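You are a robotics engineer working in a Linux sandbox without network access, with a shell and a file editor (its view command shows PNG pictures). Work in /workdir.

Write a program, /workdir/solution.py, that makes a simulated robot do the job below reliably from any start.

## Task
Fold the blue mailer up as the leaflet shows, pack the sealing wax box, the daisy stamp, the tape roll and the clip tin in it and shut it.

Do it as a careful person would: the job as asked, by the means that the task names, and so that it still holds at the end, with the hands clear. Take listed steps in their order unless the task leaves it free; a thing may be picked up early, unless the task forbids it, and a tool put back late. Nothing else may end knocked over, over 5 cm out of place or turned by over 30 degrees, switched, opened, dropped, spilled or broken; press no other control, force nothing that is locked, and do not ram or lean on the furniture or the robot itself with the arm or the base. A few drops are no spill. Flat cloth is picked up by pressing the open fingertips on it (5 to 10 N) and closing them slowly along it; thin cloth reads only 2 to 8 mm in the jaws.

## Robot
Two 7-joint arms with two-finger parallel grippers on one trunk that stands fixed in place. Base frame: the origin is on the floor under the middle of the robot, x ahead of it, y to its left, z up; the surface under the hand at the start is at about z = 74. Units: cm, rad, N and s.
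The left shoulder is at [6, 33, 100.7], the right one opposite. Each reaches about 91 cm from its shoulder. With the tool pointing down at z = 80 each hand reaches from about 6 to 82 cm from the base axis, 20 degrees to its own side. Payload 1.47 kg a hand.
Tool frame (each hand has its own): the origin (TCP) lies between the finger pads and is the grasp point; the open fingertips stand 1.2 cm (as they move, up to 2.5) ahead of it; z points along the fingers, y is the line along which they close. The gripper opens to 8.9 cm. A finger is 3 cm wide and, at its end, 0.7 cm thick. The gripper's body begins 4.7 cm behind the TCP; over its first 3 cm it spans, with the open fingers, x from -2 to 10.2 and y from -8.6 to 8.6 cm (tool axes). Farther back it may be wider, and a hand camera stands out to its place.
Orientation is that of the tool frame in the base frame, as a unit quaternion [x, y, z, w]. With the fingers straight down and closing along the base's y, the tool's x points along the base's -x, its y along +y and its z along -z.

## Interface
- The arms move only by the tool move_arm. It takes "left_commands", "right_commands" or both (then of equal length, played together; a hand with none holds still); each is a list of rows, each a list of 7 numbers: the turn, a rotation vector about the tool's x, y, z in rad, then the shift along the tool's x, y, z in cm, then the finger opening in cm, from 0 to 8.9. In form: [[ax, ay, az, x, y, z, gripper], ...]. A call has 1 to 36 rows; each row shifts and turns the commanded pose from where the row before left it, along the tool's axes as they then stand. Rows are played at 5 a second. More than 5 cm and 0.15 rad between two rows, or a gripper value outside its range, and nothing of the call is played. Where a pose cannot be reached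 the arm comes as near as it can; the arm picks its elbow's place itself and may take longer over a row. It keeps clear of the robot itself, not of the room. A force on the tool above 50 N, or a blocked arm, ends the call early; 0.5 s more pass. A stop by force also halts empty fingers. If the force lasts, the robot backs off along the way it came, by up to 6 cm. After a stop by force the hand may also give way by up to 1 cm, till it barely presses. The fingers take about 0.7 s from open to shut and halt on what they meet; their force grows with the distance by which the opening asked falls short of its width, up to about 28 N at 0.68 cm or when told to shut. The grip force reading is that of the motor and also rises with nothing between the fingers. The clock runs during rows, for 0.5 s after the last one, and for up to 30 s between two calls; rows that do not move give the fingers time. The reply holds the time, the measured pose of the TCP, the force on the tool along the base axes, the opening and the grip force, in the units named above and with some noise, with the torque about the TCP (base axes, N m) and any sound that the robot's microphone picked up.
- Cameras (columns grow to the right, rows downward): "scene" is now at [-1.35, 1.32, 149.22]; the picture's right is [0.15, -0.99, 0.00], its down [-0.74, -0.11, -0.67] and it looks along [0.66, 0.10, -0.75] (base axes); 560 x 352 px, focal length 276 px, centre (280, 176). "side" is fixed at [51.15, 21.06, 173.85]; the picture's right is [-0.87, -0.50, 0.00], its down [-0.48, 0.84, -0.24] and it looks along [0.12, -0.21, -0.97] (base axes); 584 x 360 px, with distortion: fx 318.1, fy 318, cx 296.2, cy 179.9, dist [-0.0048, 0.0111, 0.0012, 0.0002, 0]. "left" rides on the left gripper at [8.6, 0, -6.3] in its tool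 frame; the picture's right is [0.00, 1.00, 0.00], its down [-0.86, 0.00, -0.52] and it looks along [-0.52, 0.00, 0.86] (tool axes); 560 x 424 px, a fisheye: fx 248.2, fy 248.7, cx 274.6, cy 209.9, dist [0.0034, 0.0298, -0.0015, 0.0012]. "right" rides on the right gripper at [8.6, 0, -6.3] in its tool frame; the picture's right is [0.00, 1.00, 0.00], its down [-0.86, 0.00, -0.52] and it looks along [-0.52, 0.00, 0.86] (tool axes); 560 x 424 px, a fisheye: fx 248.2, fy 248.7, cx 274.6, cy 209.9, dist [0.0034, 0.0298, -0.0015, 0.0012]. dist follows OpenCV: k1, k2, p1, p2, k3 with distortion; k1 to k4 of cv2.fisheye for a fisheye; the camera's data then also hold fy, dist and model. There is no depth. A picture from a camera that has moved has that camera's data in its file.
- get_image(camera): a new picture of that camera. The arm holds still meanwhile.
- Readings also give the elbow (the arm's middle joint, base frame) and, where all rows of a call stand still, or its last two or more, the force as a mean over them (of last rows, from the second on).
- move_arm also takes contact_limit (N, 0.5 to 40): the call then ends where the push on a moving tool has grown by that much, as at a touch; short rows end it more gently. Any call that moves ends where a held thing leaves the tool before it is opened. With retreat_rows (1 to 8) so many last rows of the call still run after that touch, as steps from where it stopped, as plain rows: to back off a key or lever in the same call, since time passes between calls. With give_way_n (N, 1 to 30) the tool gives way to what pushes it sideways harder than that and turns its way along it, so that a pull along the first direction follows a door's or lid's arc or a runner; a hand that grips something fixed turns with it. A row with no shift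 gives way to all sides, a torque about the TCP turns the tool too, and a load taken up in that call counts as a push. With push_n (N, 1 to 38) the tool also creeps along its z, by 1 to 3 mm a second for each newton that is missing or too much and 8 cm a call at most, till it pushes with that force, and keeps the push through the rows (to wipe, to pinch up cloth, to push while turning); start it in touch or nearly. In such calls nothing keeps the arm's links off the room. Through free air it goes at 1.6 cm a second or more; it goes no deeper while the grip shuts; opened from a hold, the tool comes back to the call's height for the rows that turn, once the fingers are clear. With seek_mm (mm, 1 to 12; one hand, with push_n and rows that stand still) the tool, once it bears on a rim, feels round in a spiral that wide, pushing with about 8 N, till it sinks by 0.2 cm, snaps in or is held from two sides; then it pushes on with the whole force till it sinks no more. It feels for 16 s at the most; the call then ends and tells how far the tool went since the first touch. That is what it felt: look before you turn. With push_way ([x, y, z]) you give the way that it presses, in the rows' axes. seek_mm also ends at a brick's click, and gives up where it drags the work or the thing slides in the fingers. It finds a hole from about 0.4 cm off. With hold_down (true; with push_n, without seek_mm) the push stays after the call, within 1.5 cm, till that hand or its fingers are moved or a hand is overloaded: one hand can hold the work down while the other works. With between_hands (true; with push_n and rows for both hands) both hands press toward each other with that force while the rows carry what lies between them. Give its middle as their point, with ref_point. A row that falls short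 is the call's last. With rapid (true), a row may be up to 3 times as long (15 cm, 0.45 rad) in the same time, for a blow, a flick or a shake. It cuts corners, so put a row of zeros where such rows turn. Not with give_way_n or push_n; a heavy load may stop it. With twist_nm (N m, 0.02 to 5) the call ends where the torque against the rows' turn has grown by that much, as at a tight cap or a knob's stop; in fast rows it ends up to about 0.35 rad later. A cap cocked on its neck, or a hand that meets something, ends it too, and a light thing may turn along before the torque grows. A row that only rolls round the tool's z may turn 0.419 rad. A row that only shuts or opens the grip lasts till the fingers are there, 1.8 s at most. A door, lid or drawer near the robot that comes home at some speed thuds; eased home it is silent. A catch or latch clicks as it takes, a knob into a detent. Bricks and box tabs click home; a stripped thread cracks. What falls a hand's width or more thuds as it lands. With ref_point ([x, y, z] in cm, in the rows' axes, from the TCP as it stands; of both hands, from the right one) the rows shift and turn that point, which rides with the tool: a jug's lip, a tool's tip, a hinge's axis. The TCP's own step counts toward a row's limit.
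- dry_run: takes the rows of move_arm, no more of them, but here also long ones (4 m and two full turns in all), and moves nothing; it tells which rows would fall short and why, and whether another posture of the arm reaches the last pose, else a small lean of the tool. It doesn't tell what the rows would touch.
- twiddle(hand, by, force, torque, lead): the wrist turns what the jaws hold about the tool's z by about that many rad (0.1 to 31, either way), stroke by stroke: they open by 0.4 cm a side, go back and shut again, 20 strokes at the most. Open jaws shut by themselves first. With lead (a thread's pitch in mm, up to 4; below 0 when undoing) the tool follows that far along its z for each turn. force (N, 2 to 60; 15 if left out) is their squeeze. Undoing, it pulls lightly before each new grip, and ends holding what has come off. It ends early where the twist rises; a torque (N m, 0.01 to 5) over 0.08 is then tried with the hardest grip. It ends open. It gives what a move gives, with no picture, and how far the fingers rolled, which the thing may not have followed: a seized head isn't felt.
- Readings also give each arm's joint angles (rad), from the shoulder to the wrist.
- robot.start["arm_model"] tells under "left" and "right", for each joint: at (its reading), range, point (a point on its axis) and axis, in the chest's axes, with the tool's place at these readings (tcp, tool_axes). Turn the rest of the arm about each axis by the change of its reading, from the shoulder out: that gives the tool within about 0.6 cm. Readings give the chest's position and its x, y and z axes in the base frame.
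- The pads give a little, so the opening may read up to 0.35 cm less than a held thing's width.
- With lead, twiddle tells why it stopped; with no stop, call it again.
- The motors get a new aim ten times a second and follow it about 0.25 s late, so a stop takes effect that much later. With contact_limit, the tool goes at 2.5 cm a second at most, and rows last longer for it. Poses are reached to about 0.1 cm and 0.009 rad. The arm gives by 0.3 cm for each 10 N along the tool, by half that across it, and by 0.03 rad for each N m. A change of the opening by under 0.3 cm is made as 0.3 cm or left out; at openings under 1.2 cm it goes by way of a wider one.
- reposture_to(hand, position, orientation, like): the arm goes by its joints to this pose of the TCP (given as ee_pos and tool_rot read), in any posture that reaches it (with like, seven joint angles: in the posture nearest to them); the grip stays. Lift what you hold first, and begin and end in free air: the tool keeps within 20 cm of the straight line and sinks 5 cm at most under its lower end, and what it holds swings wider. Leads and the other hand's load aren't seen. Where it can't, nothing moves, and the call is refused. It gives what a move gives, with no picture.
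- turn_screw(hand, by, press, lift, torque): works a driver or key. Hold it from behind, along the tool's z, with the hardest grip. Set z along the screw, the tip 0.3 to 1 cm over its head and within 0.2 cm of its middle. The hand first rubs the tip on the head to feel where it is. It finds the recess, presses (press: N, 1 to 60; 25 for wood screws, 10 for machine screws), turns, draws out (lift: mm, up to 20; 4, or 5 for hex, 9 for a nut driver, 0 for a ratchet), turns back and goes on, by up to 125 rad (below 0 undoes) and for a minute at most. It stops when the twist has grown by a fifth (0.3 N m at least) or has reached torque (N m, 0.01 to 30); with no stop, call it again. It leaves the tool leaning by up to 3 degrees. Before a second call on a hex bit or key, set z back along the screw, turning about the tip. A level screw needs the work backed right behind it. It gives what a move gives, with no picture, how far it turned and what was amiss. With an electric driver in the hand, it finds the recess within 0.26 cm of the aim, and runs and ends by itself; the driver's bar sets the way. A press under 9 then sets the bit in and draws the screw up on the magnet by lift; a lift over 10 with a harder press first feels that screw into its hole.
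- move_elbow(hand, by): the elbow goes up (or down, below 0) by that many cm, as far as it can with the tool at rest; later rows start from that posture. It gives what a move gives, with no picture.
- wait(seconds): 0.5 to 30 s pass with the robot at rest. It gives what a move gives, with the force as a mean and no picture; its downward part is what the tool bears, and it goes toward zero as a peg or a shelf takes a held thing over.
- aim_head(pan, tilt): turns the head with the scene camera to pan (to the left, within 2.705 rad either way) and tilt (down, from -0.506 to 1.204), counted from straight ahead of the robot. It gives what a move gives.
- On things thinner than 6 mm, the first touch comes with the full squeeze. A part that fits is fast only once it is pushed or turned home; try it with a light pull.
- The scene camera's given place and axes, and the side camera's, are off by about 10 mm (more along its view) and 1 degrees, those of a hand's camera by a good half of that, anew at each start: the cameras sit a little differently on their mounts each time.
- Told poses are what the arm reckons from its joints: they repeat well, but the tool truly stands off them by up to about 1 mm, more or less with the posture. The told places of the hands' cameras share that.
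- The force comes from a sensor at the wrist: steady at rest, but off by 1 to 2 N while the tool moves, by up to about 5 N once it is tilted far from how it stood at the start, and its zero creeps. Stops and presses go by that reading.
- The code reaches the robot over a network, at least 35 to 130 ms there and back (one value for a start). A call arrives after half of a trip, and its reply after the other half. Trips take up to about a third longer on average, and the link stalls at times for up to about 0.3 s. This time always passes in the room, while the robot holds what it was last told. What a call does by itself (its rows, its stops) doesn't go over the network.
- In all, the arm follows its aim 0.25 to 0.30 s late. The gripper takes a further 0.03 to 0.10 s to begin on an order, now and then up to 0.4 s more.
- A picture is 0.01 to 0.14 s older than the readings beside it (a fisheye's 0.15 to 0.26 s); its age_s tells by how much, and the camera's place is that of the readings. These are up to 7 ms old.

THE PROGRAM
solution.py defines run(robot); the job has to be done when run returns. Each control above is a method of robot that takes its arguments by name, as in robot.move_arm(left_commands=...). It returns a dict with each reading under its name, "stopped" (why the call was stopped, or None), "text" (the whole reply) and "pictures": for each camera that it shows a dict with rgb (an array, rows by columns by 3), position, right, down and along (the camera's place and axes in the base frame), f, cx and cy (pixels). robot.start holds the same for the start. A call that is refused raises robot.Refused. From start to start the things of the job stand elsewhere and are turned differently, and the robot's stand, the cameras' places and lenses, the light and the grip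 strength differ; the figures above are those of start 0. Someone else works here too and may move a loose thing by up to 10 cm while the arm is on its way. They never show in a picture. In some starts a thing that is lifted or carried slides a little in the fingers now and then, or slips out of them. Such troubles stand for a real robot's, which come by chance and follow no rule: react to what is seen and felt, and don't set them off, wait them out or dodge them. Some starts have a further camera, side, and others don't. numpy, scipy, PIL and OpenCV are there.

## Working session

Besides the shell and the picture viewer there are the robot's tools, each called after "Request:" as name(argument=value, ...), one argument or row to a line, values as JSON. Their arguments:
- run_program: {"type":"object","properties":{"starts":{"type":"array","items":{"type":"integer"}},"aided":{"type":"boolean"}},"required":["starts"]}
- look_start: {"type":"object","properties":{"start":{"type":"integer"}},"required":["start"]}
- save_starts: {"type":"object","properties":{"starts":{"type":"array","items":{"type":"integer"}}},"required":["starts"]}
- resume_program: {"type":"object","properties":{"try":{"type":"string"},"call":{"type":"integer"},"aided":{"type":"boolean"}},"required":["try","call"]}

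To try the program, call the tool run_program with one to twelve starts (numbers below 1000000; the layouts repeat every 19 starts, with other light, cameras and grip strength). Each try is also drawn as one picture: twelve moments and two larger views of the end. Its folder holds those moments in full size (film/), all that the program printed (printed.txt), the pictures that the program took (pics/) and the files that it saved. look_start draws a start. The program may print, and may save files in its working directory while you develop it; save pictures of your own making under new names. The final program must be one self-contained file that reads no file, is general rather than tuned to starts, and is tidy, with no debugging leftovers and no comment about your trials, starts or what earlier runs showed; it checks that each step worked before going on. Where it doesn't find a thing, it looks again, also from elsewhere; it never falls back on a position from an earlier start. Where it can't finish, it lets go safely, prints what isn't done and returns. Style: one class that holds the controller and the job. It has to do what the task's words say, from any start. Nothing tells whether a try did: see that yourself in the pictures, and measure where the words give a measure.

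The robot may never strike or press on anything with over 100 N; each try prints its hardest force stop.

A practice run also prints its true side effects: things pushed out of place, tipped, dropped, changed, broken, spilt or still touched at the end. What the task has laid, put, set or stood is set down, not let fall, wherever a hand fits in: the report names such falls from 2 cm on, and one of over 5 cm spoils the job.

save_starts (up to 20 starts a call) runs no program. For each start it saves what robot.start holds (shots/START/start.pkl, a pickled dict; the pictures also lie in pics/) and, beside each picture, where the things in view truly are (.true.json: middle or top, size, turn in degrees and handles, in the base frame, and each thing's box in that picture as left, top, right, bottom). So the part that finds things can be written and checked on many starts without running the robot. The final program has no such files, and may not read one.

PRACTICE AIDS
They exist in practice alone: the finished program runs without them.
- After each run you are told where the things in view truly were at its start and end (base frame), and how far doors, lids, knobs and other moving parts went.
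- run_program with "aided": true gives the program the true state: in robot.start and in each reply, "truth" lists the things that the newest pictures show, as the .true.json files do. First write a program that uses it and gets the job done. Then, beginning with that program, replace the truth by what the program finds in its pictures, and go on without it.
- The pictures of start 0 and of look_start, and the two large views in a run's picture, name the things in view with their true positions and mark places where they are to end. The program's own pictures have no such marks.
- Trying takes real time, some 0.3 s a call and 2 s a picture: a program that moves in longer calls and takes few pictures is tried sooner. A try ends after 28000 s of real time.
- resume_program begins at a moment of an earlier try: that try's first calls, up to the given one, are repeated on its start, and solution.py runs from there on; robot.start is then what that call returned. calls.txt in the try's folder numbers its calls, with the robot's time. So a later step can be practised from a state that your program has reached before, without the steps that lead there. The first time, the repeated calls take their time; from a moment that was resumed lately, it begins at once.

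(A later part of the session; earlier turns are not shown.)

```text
truly, parts that move: blue mailer front wall turns from 90 (shut) to 0 (open) degrees: 0 at the start, 0 to 157 on the way, 89.5 at the end; blue mailer right front ear turns from 90 (shut) to 0 (open) degrees: -0 at the start, -56.9 to 160.1 on the way, 89.5 at the end; blue mailer right inner wall turns from 90 (shut) to 0 (open) degrees: 0 at the start, 0 to 105.1 on the way, 91.9 at the end; blue mailer left front ear turns from 90 (shut) to 0 (open) degrees: -0 at the start, -56.9 to 162.6 on the way, 89.5 at the end; blue mailer right wall top turns from 90 (shut) to 0 (open) degrees: 0 at the start, 0 to 102.7 on the way, 88.3 at the end; blue mailer right outer wall turns from 90 (shut) to 0 (open) degrees: -0 at the start, -0 to 90.4 on the way, 89.6 at the end; blue mailer left outer wall turns from 90 (shut) to 0 (open) degrees: -0 at the start, -0 to 90.4 on the way, 89.6 at the end; blue mailer left wall top turns from 90 (shut) to 0 (open) degrees: 0 at the start, 0 to 102.9 on the way, 88.2 at the end
The mailer is folded, packed and shut.

start 106: the program ran to its end; ended at 695 s after 372 calls; force stops 0; side effects: none; picture: runs/062_start106/film.png
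truly, at the start (base frame, cm): blue mailer middle [59.6, 23.1, 74.1], turned -89.0 degrees; sealing wax box middle [67.8, -23.2, 75.4], turned -95.0 degrees; blue mailer inside top [60.0, 23.1, 74.2], turned -89.0 degrees; daisy stamp middle [60.0, -12.6, 75.5], turned 172.0 degrees; tape roll middle [68.0, -12.7, 75.4], turned 179.0 degrees; clip tin middle [59.8, -23.6, 75.4], turned -166.0 degrees; blue mailer front wall middle [51.1, 22.9, 74.1], turned to 0.0 degrees (shut 90.0, open 0.0); blue mailer left front ear middle [51.0, 34.2, 74.1], turned to -0.0 degrees (shut 90.0, open 0.0); blue mailer right front ear middle [51.5, 11.6, 74.1], turned to -0.0 degrees (shut 90.0, open 0.0); blue mailer left outer wall middle [59.3, 35.0, 74.1], turned to -0.0 degrees (shut 90.0, open 0.0); blue mailer right outer wall middle [59.8, 11.1, 74.1], turned to -0.0 degrees (shut 90.0, open 0.0); blue mailer left wall top middle [59.2, 38.1, 74.1], turned to 0.0 degrees (shut 90.0, open 0.0); blue mailer right wall top middle [59.9, 8.1, 74.1], turned to 0.0 degrees (shut 90.0, open 0.0); blue mailer left inner wall middle [59.2, 41.1, 74.1], turned to 0.0 degrees (shut 90.0, open 0.0); blue mailer back wall middle [68.0, 23.3, 74.1], turned to -0.0 degrees (shut 90.0, open 0.0); blue mailer right inner wall middle [59.9, 5.0, 74.1], turned to 0.0 degrees (shut 90.0, open 0.0)
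truly, at the end (base frame, cm): blue mailer middle [56.7, 14.7, 74.1], turned -91.0 degrees; sealing wax box middle [57.7, 10.2, 75.2], turned 0.0 degrees; blue mailer inside top [57.1, 14.7, 74.2], turned -91.0 degrees; daisy stamp middle [55.2, 14.3, 75.3], turned -179.0 degrees; tape roll middle [55.3, 19.0, 75.2], turned 180.0 degrees; clip tin middle [59.6, 17.0, 75.2], turned -169.0 degrees; blue mailer left wall top middle [56.8, 23.6, 79.8], turned to 88.0 degrees (shut 90.0, open 0.0); blue mailer right wall top middle [56.5, 5.8, 79.8], turned to 87.9 degrees (shut 90.0, open 0.0); blue mailer left front ear middle [53.7, 23.6, 76.8], turned to 89.5 degrees (shut 90.0, open 0.0); blue mailer left lid wing middle [56.8, 22.7, 77.5], turned to 95.3 degrees (shut 90.0, open 0.0); blue mailer right lid wing middle [56.5, 6.6, 77.5], turned to 93.2 degrees (shut 90.0, open 0.0); blue mailer right front ear middle [53.4, 5.9, 76.8], turned to 89.5 degrees (shut 90.0, open 0.0); blue mailer left outer wall middle [56.8, 23.8, 77.0], turned to 89.6 degrees (shut 90.0, open 0.0); blue mailer right outer wall middle [56.5, 5.6, 77.0], turned to 89.6 degrees (shut 90.0, open 0.0); blue mailer left inner wall middle [56.8, 23.3, 77.0], turned to 92.0 degrees (shut 90.0, open 0.0); blue mailer right inner wall middle [56.5, 6.1, 77.0], turned to 92.3 degrees (shut 90.0, open 0.0)
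truly, parts that move: blue mailer front wall turns from 90 (shut) to 0 (open) degrees: 0 at the start, 0 to 158.5 on the way, 89.4 at the end; blue mailer left front ear turns from 90 (shut) to 0 (open) degrees: -0 at the start, -62.7 to 164.7 on the way, 89.5 at the end; blue mailer right front ear turns from 90 (shut) to 0 (open) degrees: -0 at the start, -62.7 to 172 on the way, 89.5 at the end; blue mailer left outer wall turns from 90 (shut) to 0 (open) degrees: -0 at the start, -0 to 90.4 on the way, 89.6 at the end; blue mailer right outer wall turns from 90 (shut) to 0 (open) degrees: -0 at the start, -0 to 90.5 on the way, 89.6 at the end; blue mailer left wall top turns from 90 (shut) to 0 (open) degrees: 0 at the start, 0 to 102.6 on the way, 88 at the end; blue mailer right wall top turns from 90 (shut) to 0 (open) degrees: 0 at the start, 0 to 102.9 on the way, 87.9 at the end; blue mailer left inner wall turns from 90 (shut) to 0 (open) degrees: 0 at the start, -0.1 to 103.7 on the way, 92 at the end
The mailer is folded, packed and shut.

start 107: the program ran to its end; ended at 669 s after 347 calls; force stops 0; side effects: none; picture: runs/062_start107/film.png
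truly, at the start (base frame, cm): blue mailer middle [59.0, 17.5, 74.1], turned -72.0 degrees; sealing wax box middle [56.3, -18.9, 75.4], turned 168.0 degrees; blue mailer inside top [59.4, 17.7, 74.2], turned -72.0 degrees; daisy stamp middle [67.8, -12.3, 75.5], turned 75.0 degrees; tape roll middle [66.7, -20.3, 75.4], turned 82.0 degrees; clip tin middle [56.9, -10.9, 75.4], turned 97.0 degrees; blue mailer left front ear middle [47.6, 25.7, 74.1], turned to -0.0 degrees (shut 90.0, open 0.0); blue mailer front wall middle [51.0, 14.9, 74.1], turned to 0.0 degrees (shut 90.0, open 0.0); blue mailer left outer wall middle [55.3, 28.9, 74.1], turned to -0.0 degrees (shut 90.0, open 0.0); blue mailer left wall top middle [54.3, 31.8, 74.1], turned to 0.0 degrees (shut 90.0, open 0.0); blue mailer left inner wall middle [53.4, 34.7, 74.1], turned to 0.0 degrees (shut 90.0, open 0.0); gift tray middle [61.3, -15.5, 74.6], turned 82.0 degrees; blue mailer right front ear middle [54.6, 4.2, 74.1], turned to -0.0 degrees (shut 90.0, open 0.0); blue mailer left back ear middle [63.4, 30.9, 74.1], turned to 0.0 degrees (shut 90.0, open 0.0); blue mailer right outer wall middle [62.7, 6.2, 74.1], turned to -0.0 degrees (shut 90.0, open 0.0); blue mailer back wall middle [67.0, 20.2, 74.1], turned to -0.0 degrees (shut 90.0, open 0.0)
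truly, at the end (base frame, cm): blue mailer middle [56.6, 14.7, 74.1], turned -90.0 degrees; sealing wax box middle [57.3, 9.8, 75.2], turned -179.0 degrees; blue mailer inside top [57.0, 14.7, 74.2], turned -90.0 degrees; daisy stamp middle [55.2, 14.0, 75.3], turned -179.0 degrees; tape roll middle [54.9, 18.9, 75.2], turned 80.0 degrees; clip tin middle [59.2, 16.9, 75.2], turned 97.0 degrees; blue mailer right wall top middle [56.5, 5.8, 79.8], turned to 88.4 degrees (shut 90.0, open 0.0); blue mailer left wall top middle [56.6, 23.6, 79.8], turned to 88.2 degrees (shut 90.0, open 0.0); blue mailer right lid wing middle [56.5, 6.6, 77.5], turned to 95.8 degrees (shut 90.0, open 0.0); blue mailer left lid wing middle [56.5, 22.8, 77.5], turned to 94.5 degrees (shut 90.0, open 0.0); blue mailer right front ear middle [53.3, 5.8, 76.8], turned to 89.5 degrees (shut 90.0, open 0.0); blue mailer left front ear middle [53.4, 23.6, 76.8], turned to 89.5 degrees (shut 90.0, open 0.0); blue mailer right outer wall middle [56.5, 5.6, 77.0], turned to 89.6 degrees (shut 90.0, open 0.0); blue mailer left outer wall middle [56.6, 23.8, 77.0], turned to 89.5 degrees (shut 90.0, open 0.0); blue mailer right inner wall middle [56.5, 6.1, 77.0], turned to 91.7 degrees (shut 90.0, open 0.0); blue mailer left inner wall middle [56.6, 23.3, 77.0], turned to 91.4 degrees (shut 90.0, open 0.0)
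truly, parts that move: blue mailer left front ear turns from 90 (shut) to 0 (open) degrees: -0 at the start, -67.1 to 164.2 on the way, 89.5 at the end; blue mailer front wall turns from 90 (shut) to 0 (open) degrees: 0 at the start, 0 to 159.8 on the way, 89.4 at the end; blue mailer left outer wall turns from 90 (shut) to 0 (open) degrees: -0 at the start, -0 to 90.4 on the way, 89.5 at the end; blue mailer left wall top turns from 90 (shut) to 0 (open) degrees: 0 at the start, 0 to 102.7 on the way, 88.2 at the end; blue mailer left inner wall turns from 90 (shut) to 0 (open) degrees: 0 at the start, -0.1 to 100.3 on the way, 91.4 at the end; blue mailer right front ear turns from 90 (shut) to 0 (open) degrees: -0 at the start, -67.1 to 161.1 on the way, 89.5 at the end; blue mailer left back ear turns from 90 (shut) to 0 (open) degrees: 0 at the start, -25.7 to 155.8 on the way, 89.5 at the end; blue mailer right outer wall turns from 90 (shut) to 0 (open) degrees: -0 at the start, -0 to 90.4 on the way, 89.6 at the end
The mailer is folded, packed and shut.

start 108: the program ran to its end; ended at 701 s after 348 calls; force stops 0; side effects: none; picture: runs/062_start108/film.png
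truly, at the start (base frame, cm): blue mailer middle [61.1, 18.7, 74.1], turned -75.0 degrees; sealing wax box middle [66.9, -27.0, 75.4], turned -86.0 degrees; blue mailer inside top [61.5, 18.8, 74.2], turned -75.0 degrees; daisy stamp middle [57.5, -17.7, 75.5], turned -179.0 degrees; tape roll middle [65.4, -16.6, 75.4], turned -172.0 degrees; clip tin middle [59.0, -28.6, 75.4], turned -157.0 degrees; blue mailer front wall middle [53.0, 16.5, 74.1], turned to 0.0 degrees (shut 90.0, open 0.0); blue mailer right front ear middle [56.0, 5.7, 74.1], turned to -0.0 degrees (shut 90.0, open 0.0); blue mailer left front ear middle [50.1, 27.5, 74.1], turned to -0.0 degrees (shut 90.0, open 0.0); blue mailer right outer wall middle [64.2, 7.2, 74.1], turned to -0.0 degrees (shut 90.0, open 0.0); blue mailer right wall top middle [65.0, 4.2, 74.1], turned to 0.0 degrees (shut 90.0, open 0.0); blue mailer right inner wall middle [65.8, 1.3, 74.1], turned to 0.0 degrees (shut 90.0, open 0.0); blue mailer left outer wall middle [58.0, 30.3, 74.1], turned to -0.0 degrees (shut 90.0, open 0.0); gift tray middle [62.3, -23.1, 74.6], turned -172.0 degrees; blue mailer left wall top middle [57.2, 33.2, 74.1], turned to 0.0 degrees (shut 90.0, open 0.0); blue mailer back wall middle [69.3, 20.9, 74.1], turned to -0.0 degrees (shut 90.0, open 0.0)
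truly, at the end (base frame, cm): blue mailer middle [56.7, 9.9, 74.1], turned -90.0 degrees; sealing wax box middle [57.2, 5.2, 75.2], turned -1.0 degrees; blue mailer inside top [57.1, 9.9, 74.2], turned -90.0 degrees; daisy stamp middle [54.7, 9.3, 75.3], turned -179.0 degrees; tape roll middle [55.0, 14.0, 75.2], turned -174.0 degrees; clip tin middle [59.0, 11.9, 75.2], turned -157.0 degrees; blue mailer left wall top middle [56.8, 18.7, 79.8], turned to 88.6 degrees (shut 90.0, open 0.0); blue mailer right wall top middle [56.6, 1.0, 79.8], turned to 88.8 degrees (shut 90.0, open 0.0); blue mailer left lid wing middle [56.7, 17.9, 77.5], turned to 94.8 degrees (shut 90.0, open 0.0); blue mailer left front ear middle [53.6, 18.7, 76.8], turned to 89.5 degrees (shut 90.0, open 0.0); blue mailer left outer wall middle [56.8, 19.0, 77.0], turned to 89.6 degrees (shut 90.0, open 0.0); blue mailer right lid wing middle [56.6, 1.8, 77.5], turned to 95.1 degrees (shut 90.0, open 0.0); blue mailer right front ear middle [53.5, 1.0, 76.8], turned to 89.5 degrees (shut 90.0, open 0.0); blue mailer right outer wall middle [56.6, 0.8, 77.0], turned to 89.5 degrees (shut 90.0, open 0.0); blue mailer left inner wall middle [56.8, 18.5, 77.0], turned to 91.4 degrees (shut 90.0, open 0.0); blue mailer right inner wall middle [56.6, 1.3, 77.0], turned to 90.7 degrees (shut 90.0, open 0.0)
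truly, parts that move: blue mailer front wall turns from 90 (shut) to 0 (open) degrees: 0 at the start, 0 to 160.3 on the way, 89.4 at the end; blue mailer right front ear turns from 90 (shut) to 0 (open) degrees: -0 at the start, -68.9 to 159.4 on the way, 89.5 at the end; blue mailer left front ear turns from 90 (shut) to 0 (open) degrees: -0 at the start, -68.9 to 162.2 on the way, 89.5 at the end; blue mailer right outer wall turns from 90 (shut) to 0 (open) degrees: -0 at the start, -0 to 90.4 on the way, 89.5 at the end; blue mailer right wall top turns from 90 (shut) to 0 (open) degrees: 0 at the start, 0 to 103 on the way, 88.8 at the end; blue mailer right inner wall turns from 90 (shut) to 0 (open) degrees: 0 at the start, 0 to 104.2 on the way, 90.7 at the end; blue mailer left outer wall turns from 90 (shut) to 0 (open) degrees: -0 at the start, -0 to 90.2 on the way, 89.6 at the end; blue mailer left wall top turns from 90 (shut) to 0 (open) degrees: 0 at the start, 0 to 102.3 on the way, 88.6 at the end
The mailer is folded, packed and shut.

start 109: the program ran to its end; ended at 710 s after 370 calls; force stops 0; side effects: none; picture: runs/062_start109/film.png
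truly, at the start (base frame, cm): blue mailer middle [63.0, 30.3, 74.1], turned -101.0 degrees; sealing wax box middle [75.1, -4.2, 75.4], turned -14.0 degrees; blue mailer inside top [63.4, 30.2, 74.2], turned -101.0 degrees; daisy stamp middle [63.4, -10.3, 75.5], turned -107.0 degrees; tape roll middle [64.8, -2.4, 75.4], turned -100.0 degrees; clip tin middle [74.3, -12.2, 75.4], turned -85.0 degrees; blue mailer right front ear middle [52.7, 20.8, 74.1], turned to -0.0 degrees (shut 90.0, open 0.0); blue mailer front wall middle [54.8, 32.0, 74.1], turned to 0.0 degrees (shut 90.0, open 0.0); blue mailer right outer wall middle [60.7, 18.6, 74.1], turned to -0.0 degrees (shut 90.0, open 0.0); blue mailer right wall top middle [60.1, 15.6, 74.1], turned to 0.0 degrees (shut 90.0, open 0.0); blue mailer right inner wall middle [59.5, 12.6, 74.1], turned to 0.0 degrees (shut 90.0, open 0.0); blue mailer left front ear middle [57.1, 43.0, 74.1], turned to -0.0 degrees (shut 90.0, open 0.0); blue mailer right back ear middle [68.9, 17.6, 74.1], turned to 0.0 degrees (shut 90.0, open 0.0); blue mailer back wall middle [71.3, 28.6, 74.1], turned to -0.0 degrees (shut 90.0, open 0.0); blue mailer left outer wall middle [65.4, 42.0, 74.1], turned to -0.0 degrees (shut 90.0, open 0.0); blue mailer left wall top middle [66.0, 45.0, 74.1], turned to 0.0 degrees (shut 90.0, open 0.0)
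truly, at the end (base frame, cm): blue mailer middle [56.8, 20.2, 74.1], turned -90.0 degrees; sealing wax box middle [57.0, 15.4, 75.2], turned 3.0 degrees; blue mailer inside top [57.2, 20.2, 74.2], turned -90.0 degrees; daisy stamp middle [55.6, 19.6, 75.3], turned 1.0 degrees; tape roll middle [55.1, 24.3, 75.2], turned -105.0 degrees; clip tin middle [60.0, 22.4, 75.2], turned -85.0 degrees; blue mailer left wall top middle [56.8, 29.1, 79.8], turned to 88.3 degrees (shut 90.0, open 0.0); blue mailer right wall top middle [56.8, 11.3, 79.8], turned to 88.7 degrees (shut 90.0, open 0.0); blue mailer left lid wing middle [56.7, 28.3, 77.5], turned to 94.2 degrees (shut 90.0, open 0.0); blue mailer left front ear middle [53.6, 29.0, 76.8], turned to 89.5 degrees (shut 90.0, open 0.0); blue mailer left outer wall middle [56.8, 29.3, 77.0], turned to 89.5 degrees (shut 90.0, open 0.0); blue mailer left inner wall middle [56.8, 28.8, 77.0], turned to 91.4 degrees (shut 90.0, open 0.0); blue mailer right lid wing middle [56.7, 12.1, 77.5], turned to 93.8 degrees (shut 90.0, open 0.0); blue mailer right front ear middle [53.6, 11.3, 76.8], turned to 89.5 degrees (shut 90.0, open 0.0); blue mailer right outer wall middle [56.8, 11.1, 77.0], turned to 89.6 degrees (shut 90.0, open 0.0); blue mailer right inner wall middle [56.8, 11.6, 77.0], turned to 91.4 degrees (shut 90.0, open 0.0)
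truly, parts that move: blue mailer right front ear turns from 90 (shut) to 0 (open) degrees: -0 at the start, -49.8 to 159.9 on the way, 89.5 at the end; blue mailer front wall turns from 90 (shut) to 0 (open) degrees: 0 at the start, 0 to 155.2 on the way, 89.3 at the end; blue mailer right outer wall turns from 90 (shut) to 0 (open) degrees: -0 at the start, -0 to 90.4 on the way, 89.6 at the end; blue mailer right wall top turns from 90 (shut) to 0 (open) degrees: 0 at the start, 0 to 103.3 on the way, 88.7 at the end; blue mailer right inner wall turns from 90 (shut) to 0 (open) degrees: 0 at the start, 0 to 104.3 on the way, 91.4 at the end; blue mailer left front ear turns from 90 (shut) to 0 (open) degrees: -0 at the start, -49.8 to 165.1 on the way, 89.5 at the end; blue mailer right back ear turns from 90 (shut) to 0 (open) degrees: 0 at the start, -54.3 to 157.1 on the way, 89.5 at the end; blue mailer back wall turns from 90 (shut) to 0 (open) degrees: -0 at the start, -0 to 157.9 on the way, 91.1 at the end
The mailer is folded, packed and shut.

start 110: the program ran to its end; ended at 734 s after 375 calls; force stops 0; side effects: none; picture: runs/062_start110/film.png
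truly, at the start (base frame, cm): blue mailer middle [62.1, 28.7, 74.1], turned -80.0 degrees; sealing wax box middle [77.6, -8.6, 75.4], turned -24.0 degrees; blue mailer inside top [62.5, 28.8, 74.2], turned -80.0 degrees; daisy stamp middle [64.9, -12.5, 75.5], turned -117.0 degrees; tape roll middle [67.7, -5.0, 75.4], turned -110.0 degrees; clip tin middle [75.3, -16.3, 75.4], turned -95.0 degrees; blue mailer front wall middle [53.8, 27.2, 74.1], turned to 0.0 degrees (shut 90.0, open 0.0); blue mailer left front ear middle [51.9, 38.4, 74.1], turned to -0.0 degrees (shut 90.0, open 0.0); blue mailer right front ear middle [56.0, 16.1, 74.1], turned to -0.0 degrees (shut 90.0, open 0.0); blue mailer left outer wall middle [59.9, 40.5, 74.1], turned to -0.0 degrees (shut 90.0, open 0.0); blue mailer left wall top middle [59.4, 43.5, 74.1], turned to 0.0 degrees (shut 90.0, open 0.0); blue mailer left inner wall middle [58.8, 46.5, 74.1], turned to 0.0 degrees (shut 90.0, open 0.0); blue mailer right outer wall middle [64.3, 17.0, 74.1], turned to -0.0 degrees (shut 90.0, open 0.0); blue mailer right wall top middle [64.8, 14.0, 74.1], turned to 0.0 degrees (shut 90.0, open 0.0); blue mailer back wall middle [70.4, 30.3, 74.1], turned to -0.0 degrees (shut 90.0, open 0.0); blue mailer left back ear middle [68.2, 41.3, 74.1], turned to 0.0 degrees (shut 90.0, open 0.0)
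truly, at the end (base frame, cm): blue mailer middle [62.1, 17.0, 74.1], turned -90.0 degrees; sealing wax box middle [63.4, 12.4, 75.2], turned 1.0 degrees; blue mailer inside top [62.5, 17.0, 74.2], turned -90.0 degrees; daisy stamp middle [60.4, 16.4, 75.3], turned 1.0 degrees; tape roll middle [60.5, 21.2, 75.2], turned -111.0 degrees; clip tin middle [64.5, 19.2, 75.2], turned -96.0 degrees; blue mailer left wall top middle [62.1, 25.9, 79.8], turned to 88.0 degrees (shut 90.0, open 0.0); blue mailer right wall top middle [62.1, 8.1, 79.8], turned to 88.3 degrees (shut 90.0, open 0.0); blue mailer left front ear middle [59.0, 25.9, 76.8], turned to 89.5 degrees (shut 90.0, open 0.0); blue mailer right front ear middle [58.9, 8.2, 76.8], turned to 89.5 degrees (shut 90.0, open 0.0); blue mailer left lid wing middle [62.1, 25.0, 77.5], turned to 96.4 degrees (shut 90.0, open 0.0); blue mailer right lid wing middle [62.0, 8.9, 77.5], turned to 94.0 degrees (shut 90.0, open 0.0); blue mailer left outer wall middle [62.1, 26.1, 77.0], turned to 89.5 degrees (shut 90.0, open 0.0); blue mailer right outer wall middle [62.1, 7.9, 77.0], turned to 89.6 degrees (shut 90.0, open 0.0); blue mailer left inner wall middle [62.1, 25.6, 77.0], turned to 91.3 degrees (shut 90.0, open 0.0); blue mailer right inner wall middle [62.1, 8.4, 77.0], turned to 91.8 degrees (shut 90.0, open 0.0)
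truly, parts that move: blue mailer front wall turns from 90 (shut) to 0 (open) degrees: 0 at the start, 0 to 157.9 on the way, 89.5 at the end; blue mailer left front ear turns from 90 (shut) to 0 (open) degrees: -0 at the start, -60.1 to 162.7 on the way, 89.5 at the end; blue mailer right front ear turns from 90 (shut) to 0 (open) degrees: -0 at the start, -60.1 to 159.2 on the way, 89.5 at the end; blue mailer left outer wall turns from 90 (shut) to 0 (open) degrees: -0 at the start, -0 to 90.4 on the way, 89.5 at the end; blue mailer left wall top turns from 90 (shut) to 0 (open) degrees: 0 at the start, 0 to 102.8 on the way, 88 at the end; blue mailer left inner wall turns from 90 (shut) to 0 (open) degrees: 0 at the start, -0.1 to 99.8 on the way, 91.3 at the end; blue mailer right outer wall turns from 90 (shut) to 0 (open) degrees: -0 at the start, -0 to 90.4 on the way, 89.6 at the end; blue mailer right wall top turns from 90 (shut) to 0 (open) degrees: 0 at the start, 0 to 102.6 on the way, 88.3 at the end
The mailer is folded, packed and shut.

start 111: the program ran to its end; ended at 705 s after 347 calls; force stops 0; side effects: none; picture: runs/062_start111/film.png
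truly, at the start (base frame, cm): blue mailer middle [59.2, 17.1, 74.1], turned -72.0 degrees; sealing wax box middle [71.5, -12.0, 75.4], turned 0.0 degrees; blue mailer inside top [59.6, 17.3, 74.2], turned -72.0 degrees; daisy stamp middle [61.7, -20.8, 75.5], turned -93.0 degrees; tape roll middle [61.1, -12.8, 75.4], turned -86.0 degrees; clip tin middle [72.6, -19.9, 75.4], turned -71.0 degrees; blue mailer left front ear middle [47.8, 25.2, 74.1], turned to -0.0 degrees (shut 90.0, open 0.0); blue mailer front wall middle [51.2, 14.5, 74.1], turned to 0.0 degrees (shut 90.0, open 0.0); blue mailer left outer wall middle [55.4, 28.5, 74.1], turned to -0.0 degrees (shut 90.0, open 0.0); blue mailer left wall top middle [54.4, 31.4, 74.1], turned to 0.0 degrees (shut 90.0, open 0.0); blue mailer left inner wall middle [53.5, 34.3, 74.1], turned to 0.0 degrees (shut 90.0, open 0.0); blue mailer right front ear middle [54.9, 3.8, 74.1], turned to -0.0 degrees (shut 90.0, open 0.0); blue mailer left back ear middle [63.5, 30.5, 74.1], turned to 0.0 degrees (shut 90.0, open 0.0); blue mailer right outer wall middle [63.0, 5.8, 74.1], turned to -0.0 degrees (shut 90.0, open 0.0); blue mailer back wall middle [67.2, 19.8, 74.1], turned to -0.0 degrees (shut 90.0, open 0.0); gift tray middle [67.4, -16.3, 74.6], turned -86.0 degrees
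truly, at the end (base frame, cm): blue mailer middle [56.8, 15.2, 74.1], turned -90.0 degrees; sealing wax box middle [57.7, 10.5, 75.2], turned 2.0 degrees; blue mailer inside top [57.2, 15.2, 74.2], turned -90.0 degrees; daisy stamp middle [55.2, 14.6, 75.3], turned 1.0 degrees; tape roll middle [54.8, 19.4, 75.2], turned -84.0 degrees; clip tin middle [59.5, 17.4, 75.2], turned -70.0 degrees; blue mailer left wall top middle [56.8, 24.0, 79.8], turned to 88.8 degrees (shut 90.0, open 0.0); blue mailer right wall top middle [56.9, 6.3, 79.8], turned to 95.2 degrees (shut 90.0, open 0.0); blue mailer left lid wing middle [56.8, 23.3, 77.5], turned to 93.9 degrees (shut 90.0, open 0.0); blue mailer left front ear middle [53.7, 24.0, 76.8], turned to 89.5 degrees (shut 90.0, open 0.0); blue mailer right lid wing middle [56.8, 7.1, 77.5], turned to 94.3 degrees (shut 90.0, open 0.0); blue mailer right front ear middle [53.7, 6.3, 76.8], turned to 89.5 degrees (shut 90.0, open 0.0); blue mailer left outer wall middle [56.8, 24.3, 77.0], turned to 89.6 degrees (shut 90.0, open 0.0); blue mailer right outer wall middle [56.9, 6.0, 77.0], turned to 89.6 degrees (shut 90.0, open 0.0); blue mailer left inner wall middle [56.8, 23.8, 77.0], turned to 91.2 degrees (shut 90.0, open 0.0); blue mailer right inner wall middle [56.9, 6.5, 77.0], turned to 84.7 degrees (shut 90.0, open 0.0)
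truly, parts that move: blue mailer left front ear turns from 90 (shut) to 0 (open) degrees: -0 at the start, -65.3 to 167 on the way, 89.5 at the end; blue mailer front wall turns from 90 (shut) to 0 (open) degrees: 0 at the start, 0 to 159.3 on the way, 89.5 at the end; blue mailer left outer wall turns from 90 (shut) to 0 (open) degrees: -0 at the start, -0 to 90.4 on the way, 89.6 at the end; blue mailer left wall top turns from 90 (shut) to 0 (open) degrees: 0 at the start, 0 to 102.7 on the way, 88.8 at the end; blue mailer left inner wall turns from 90 (shut) to 0 (open) degrees: 0 at the start, 0 to 106.2 on the way, 91.2 at the end; blue mailer right front ear turns from 90 (shut) to 0 (open) degrees: -0 at the start, -65.3 to 168.2 on the way, 89.5 at the end; blue mailer left back ear turns from 90 (shut) to 0 (open) degrees: 0 at the start, -28.7 to 152.8 on the way, 89.5 at the end; blue mailer right outer wall turns from 90 (shut) to 0 (open) degrees: -0 at the start, -0 to 90.5 on the way, 89.6 at the end
The mailer is folded, packed and shut.
```

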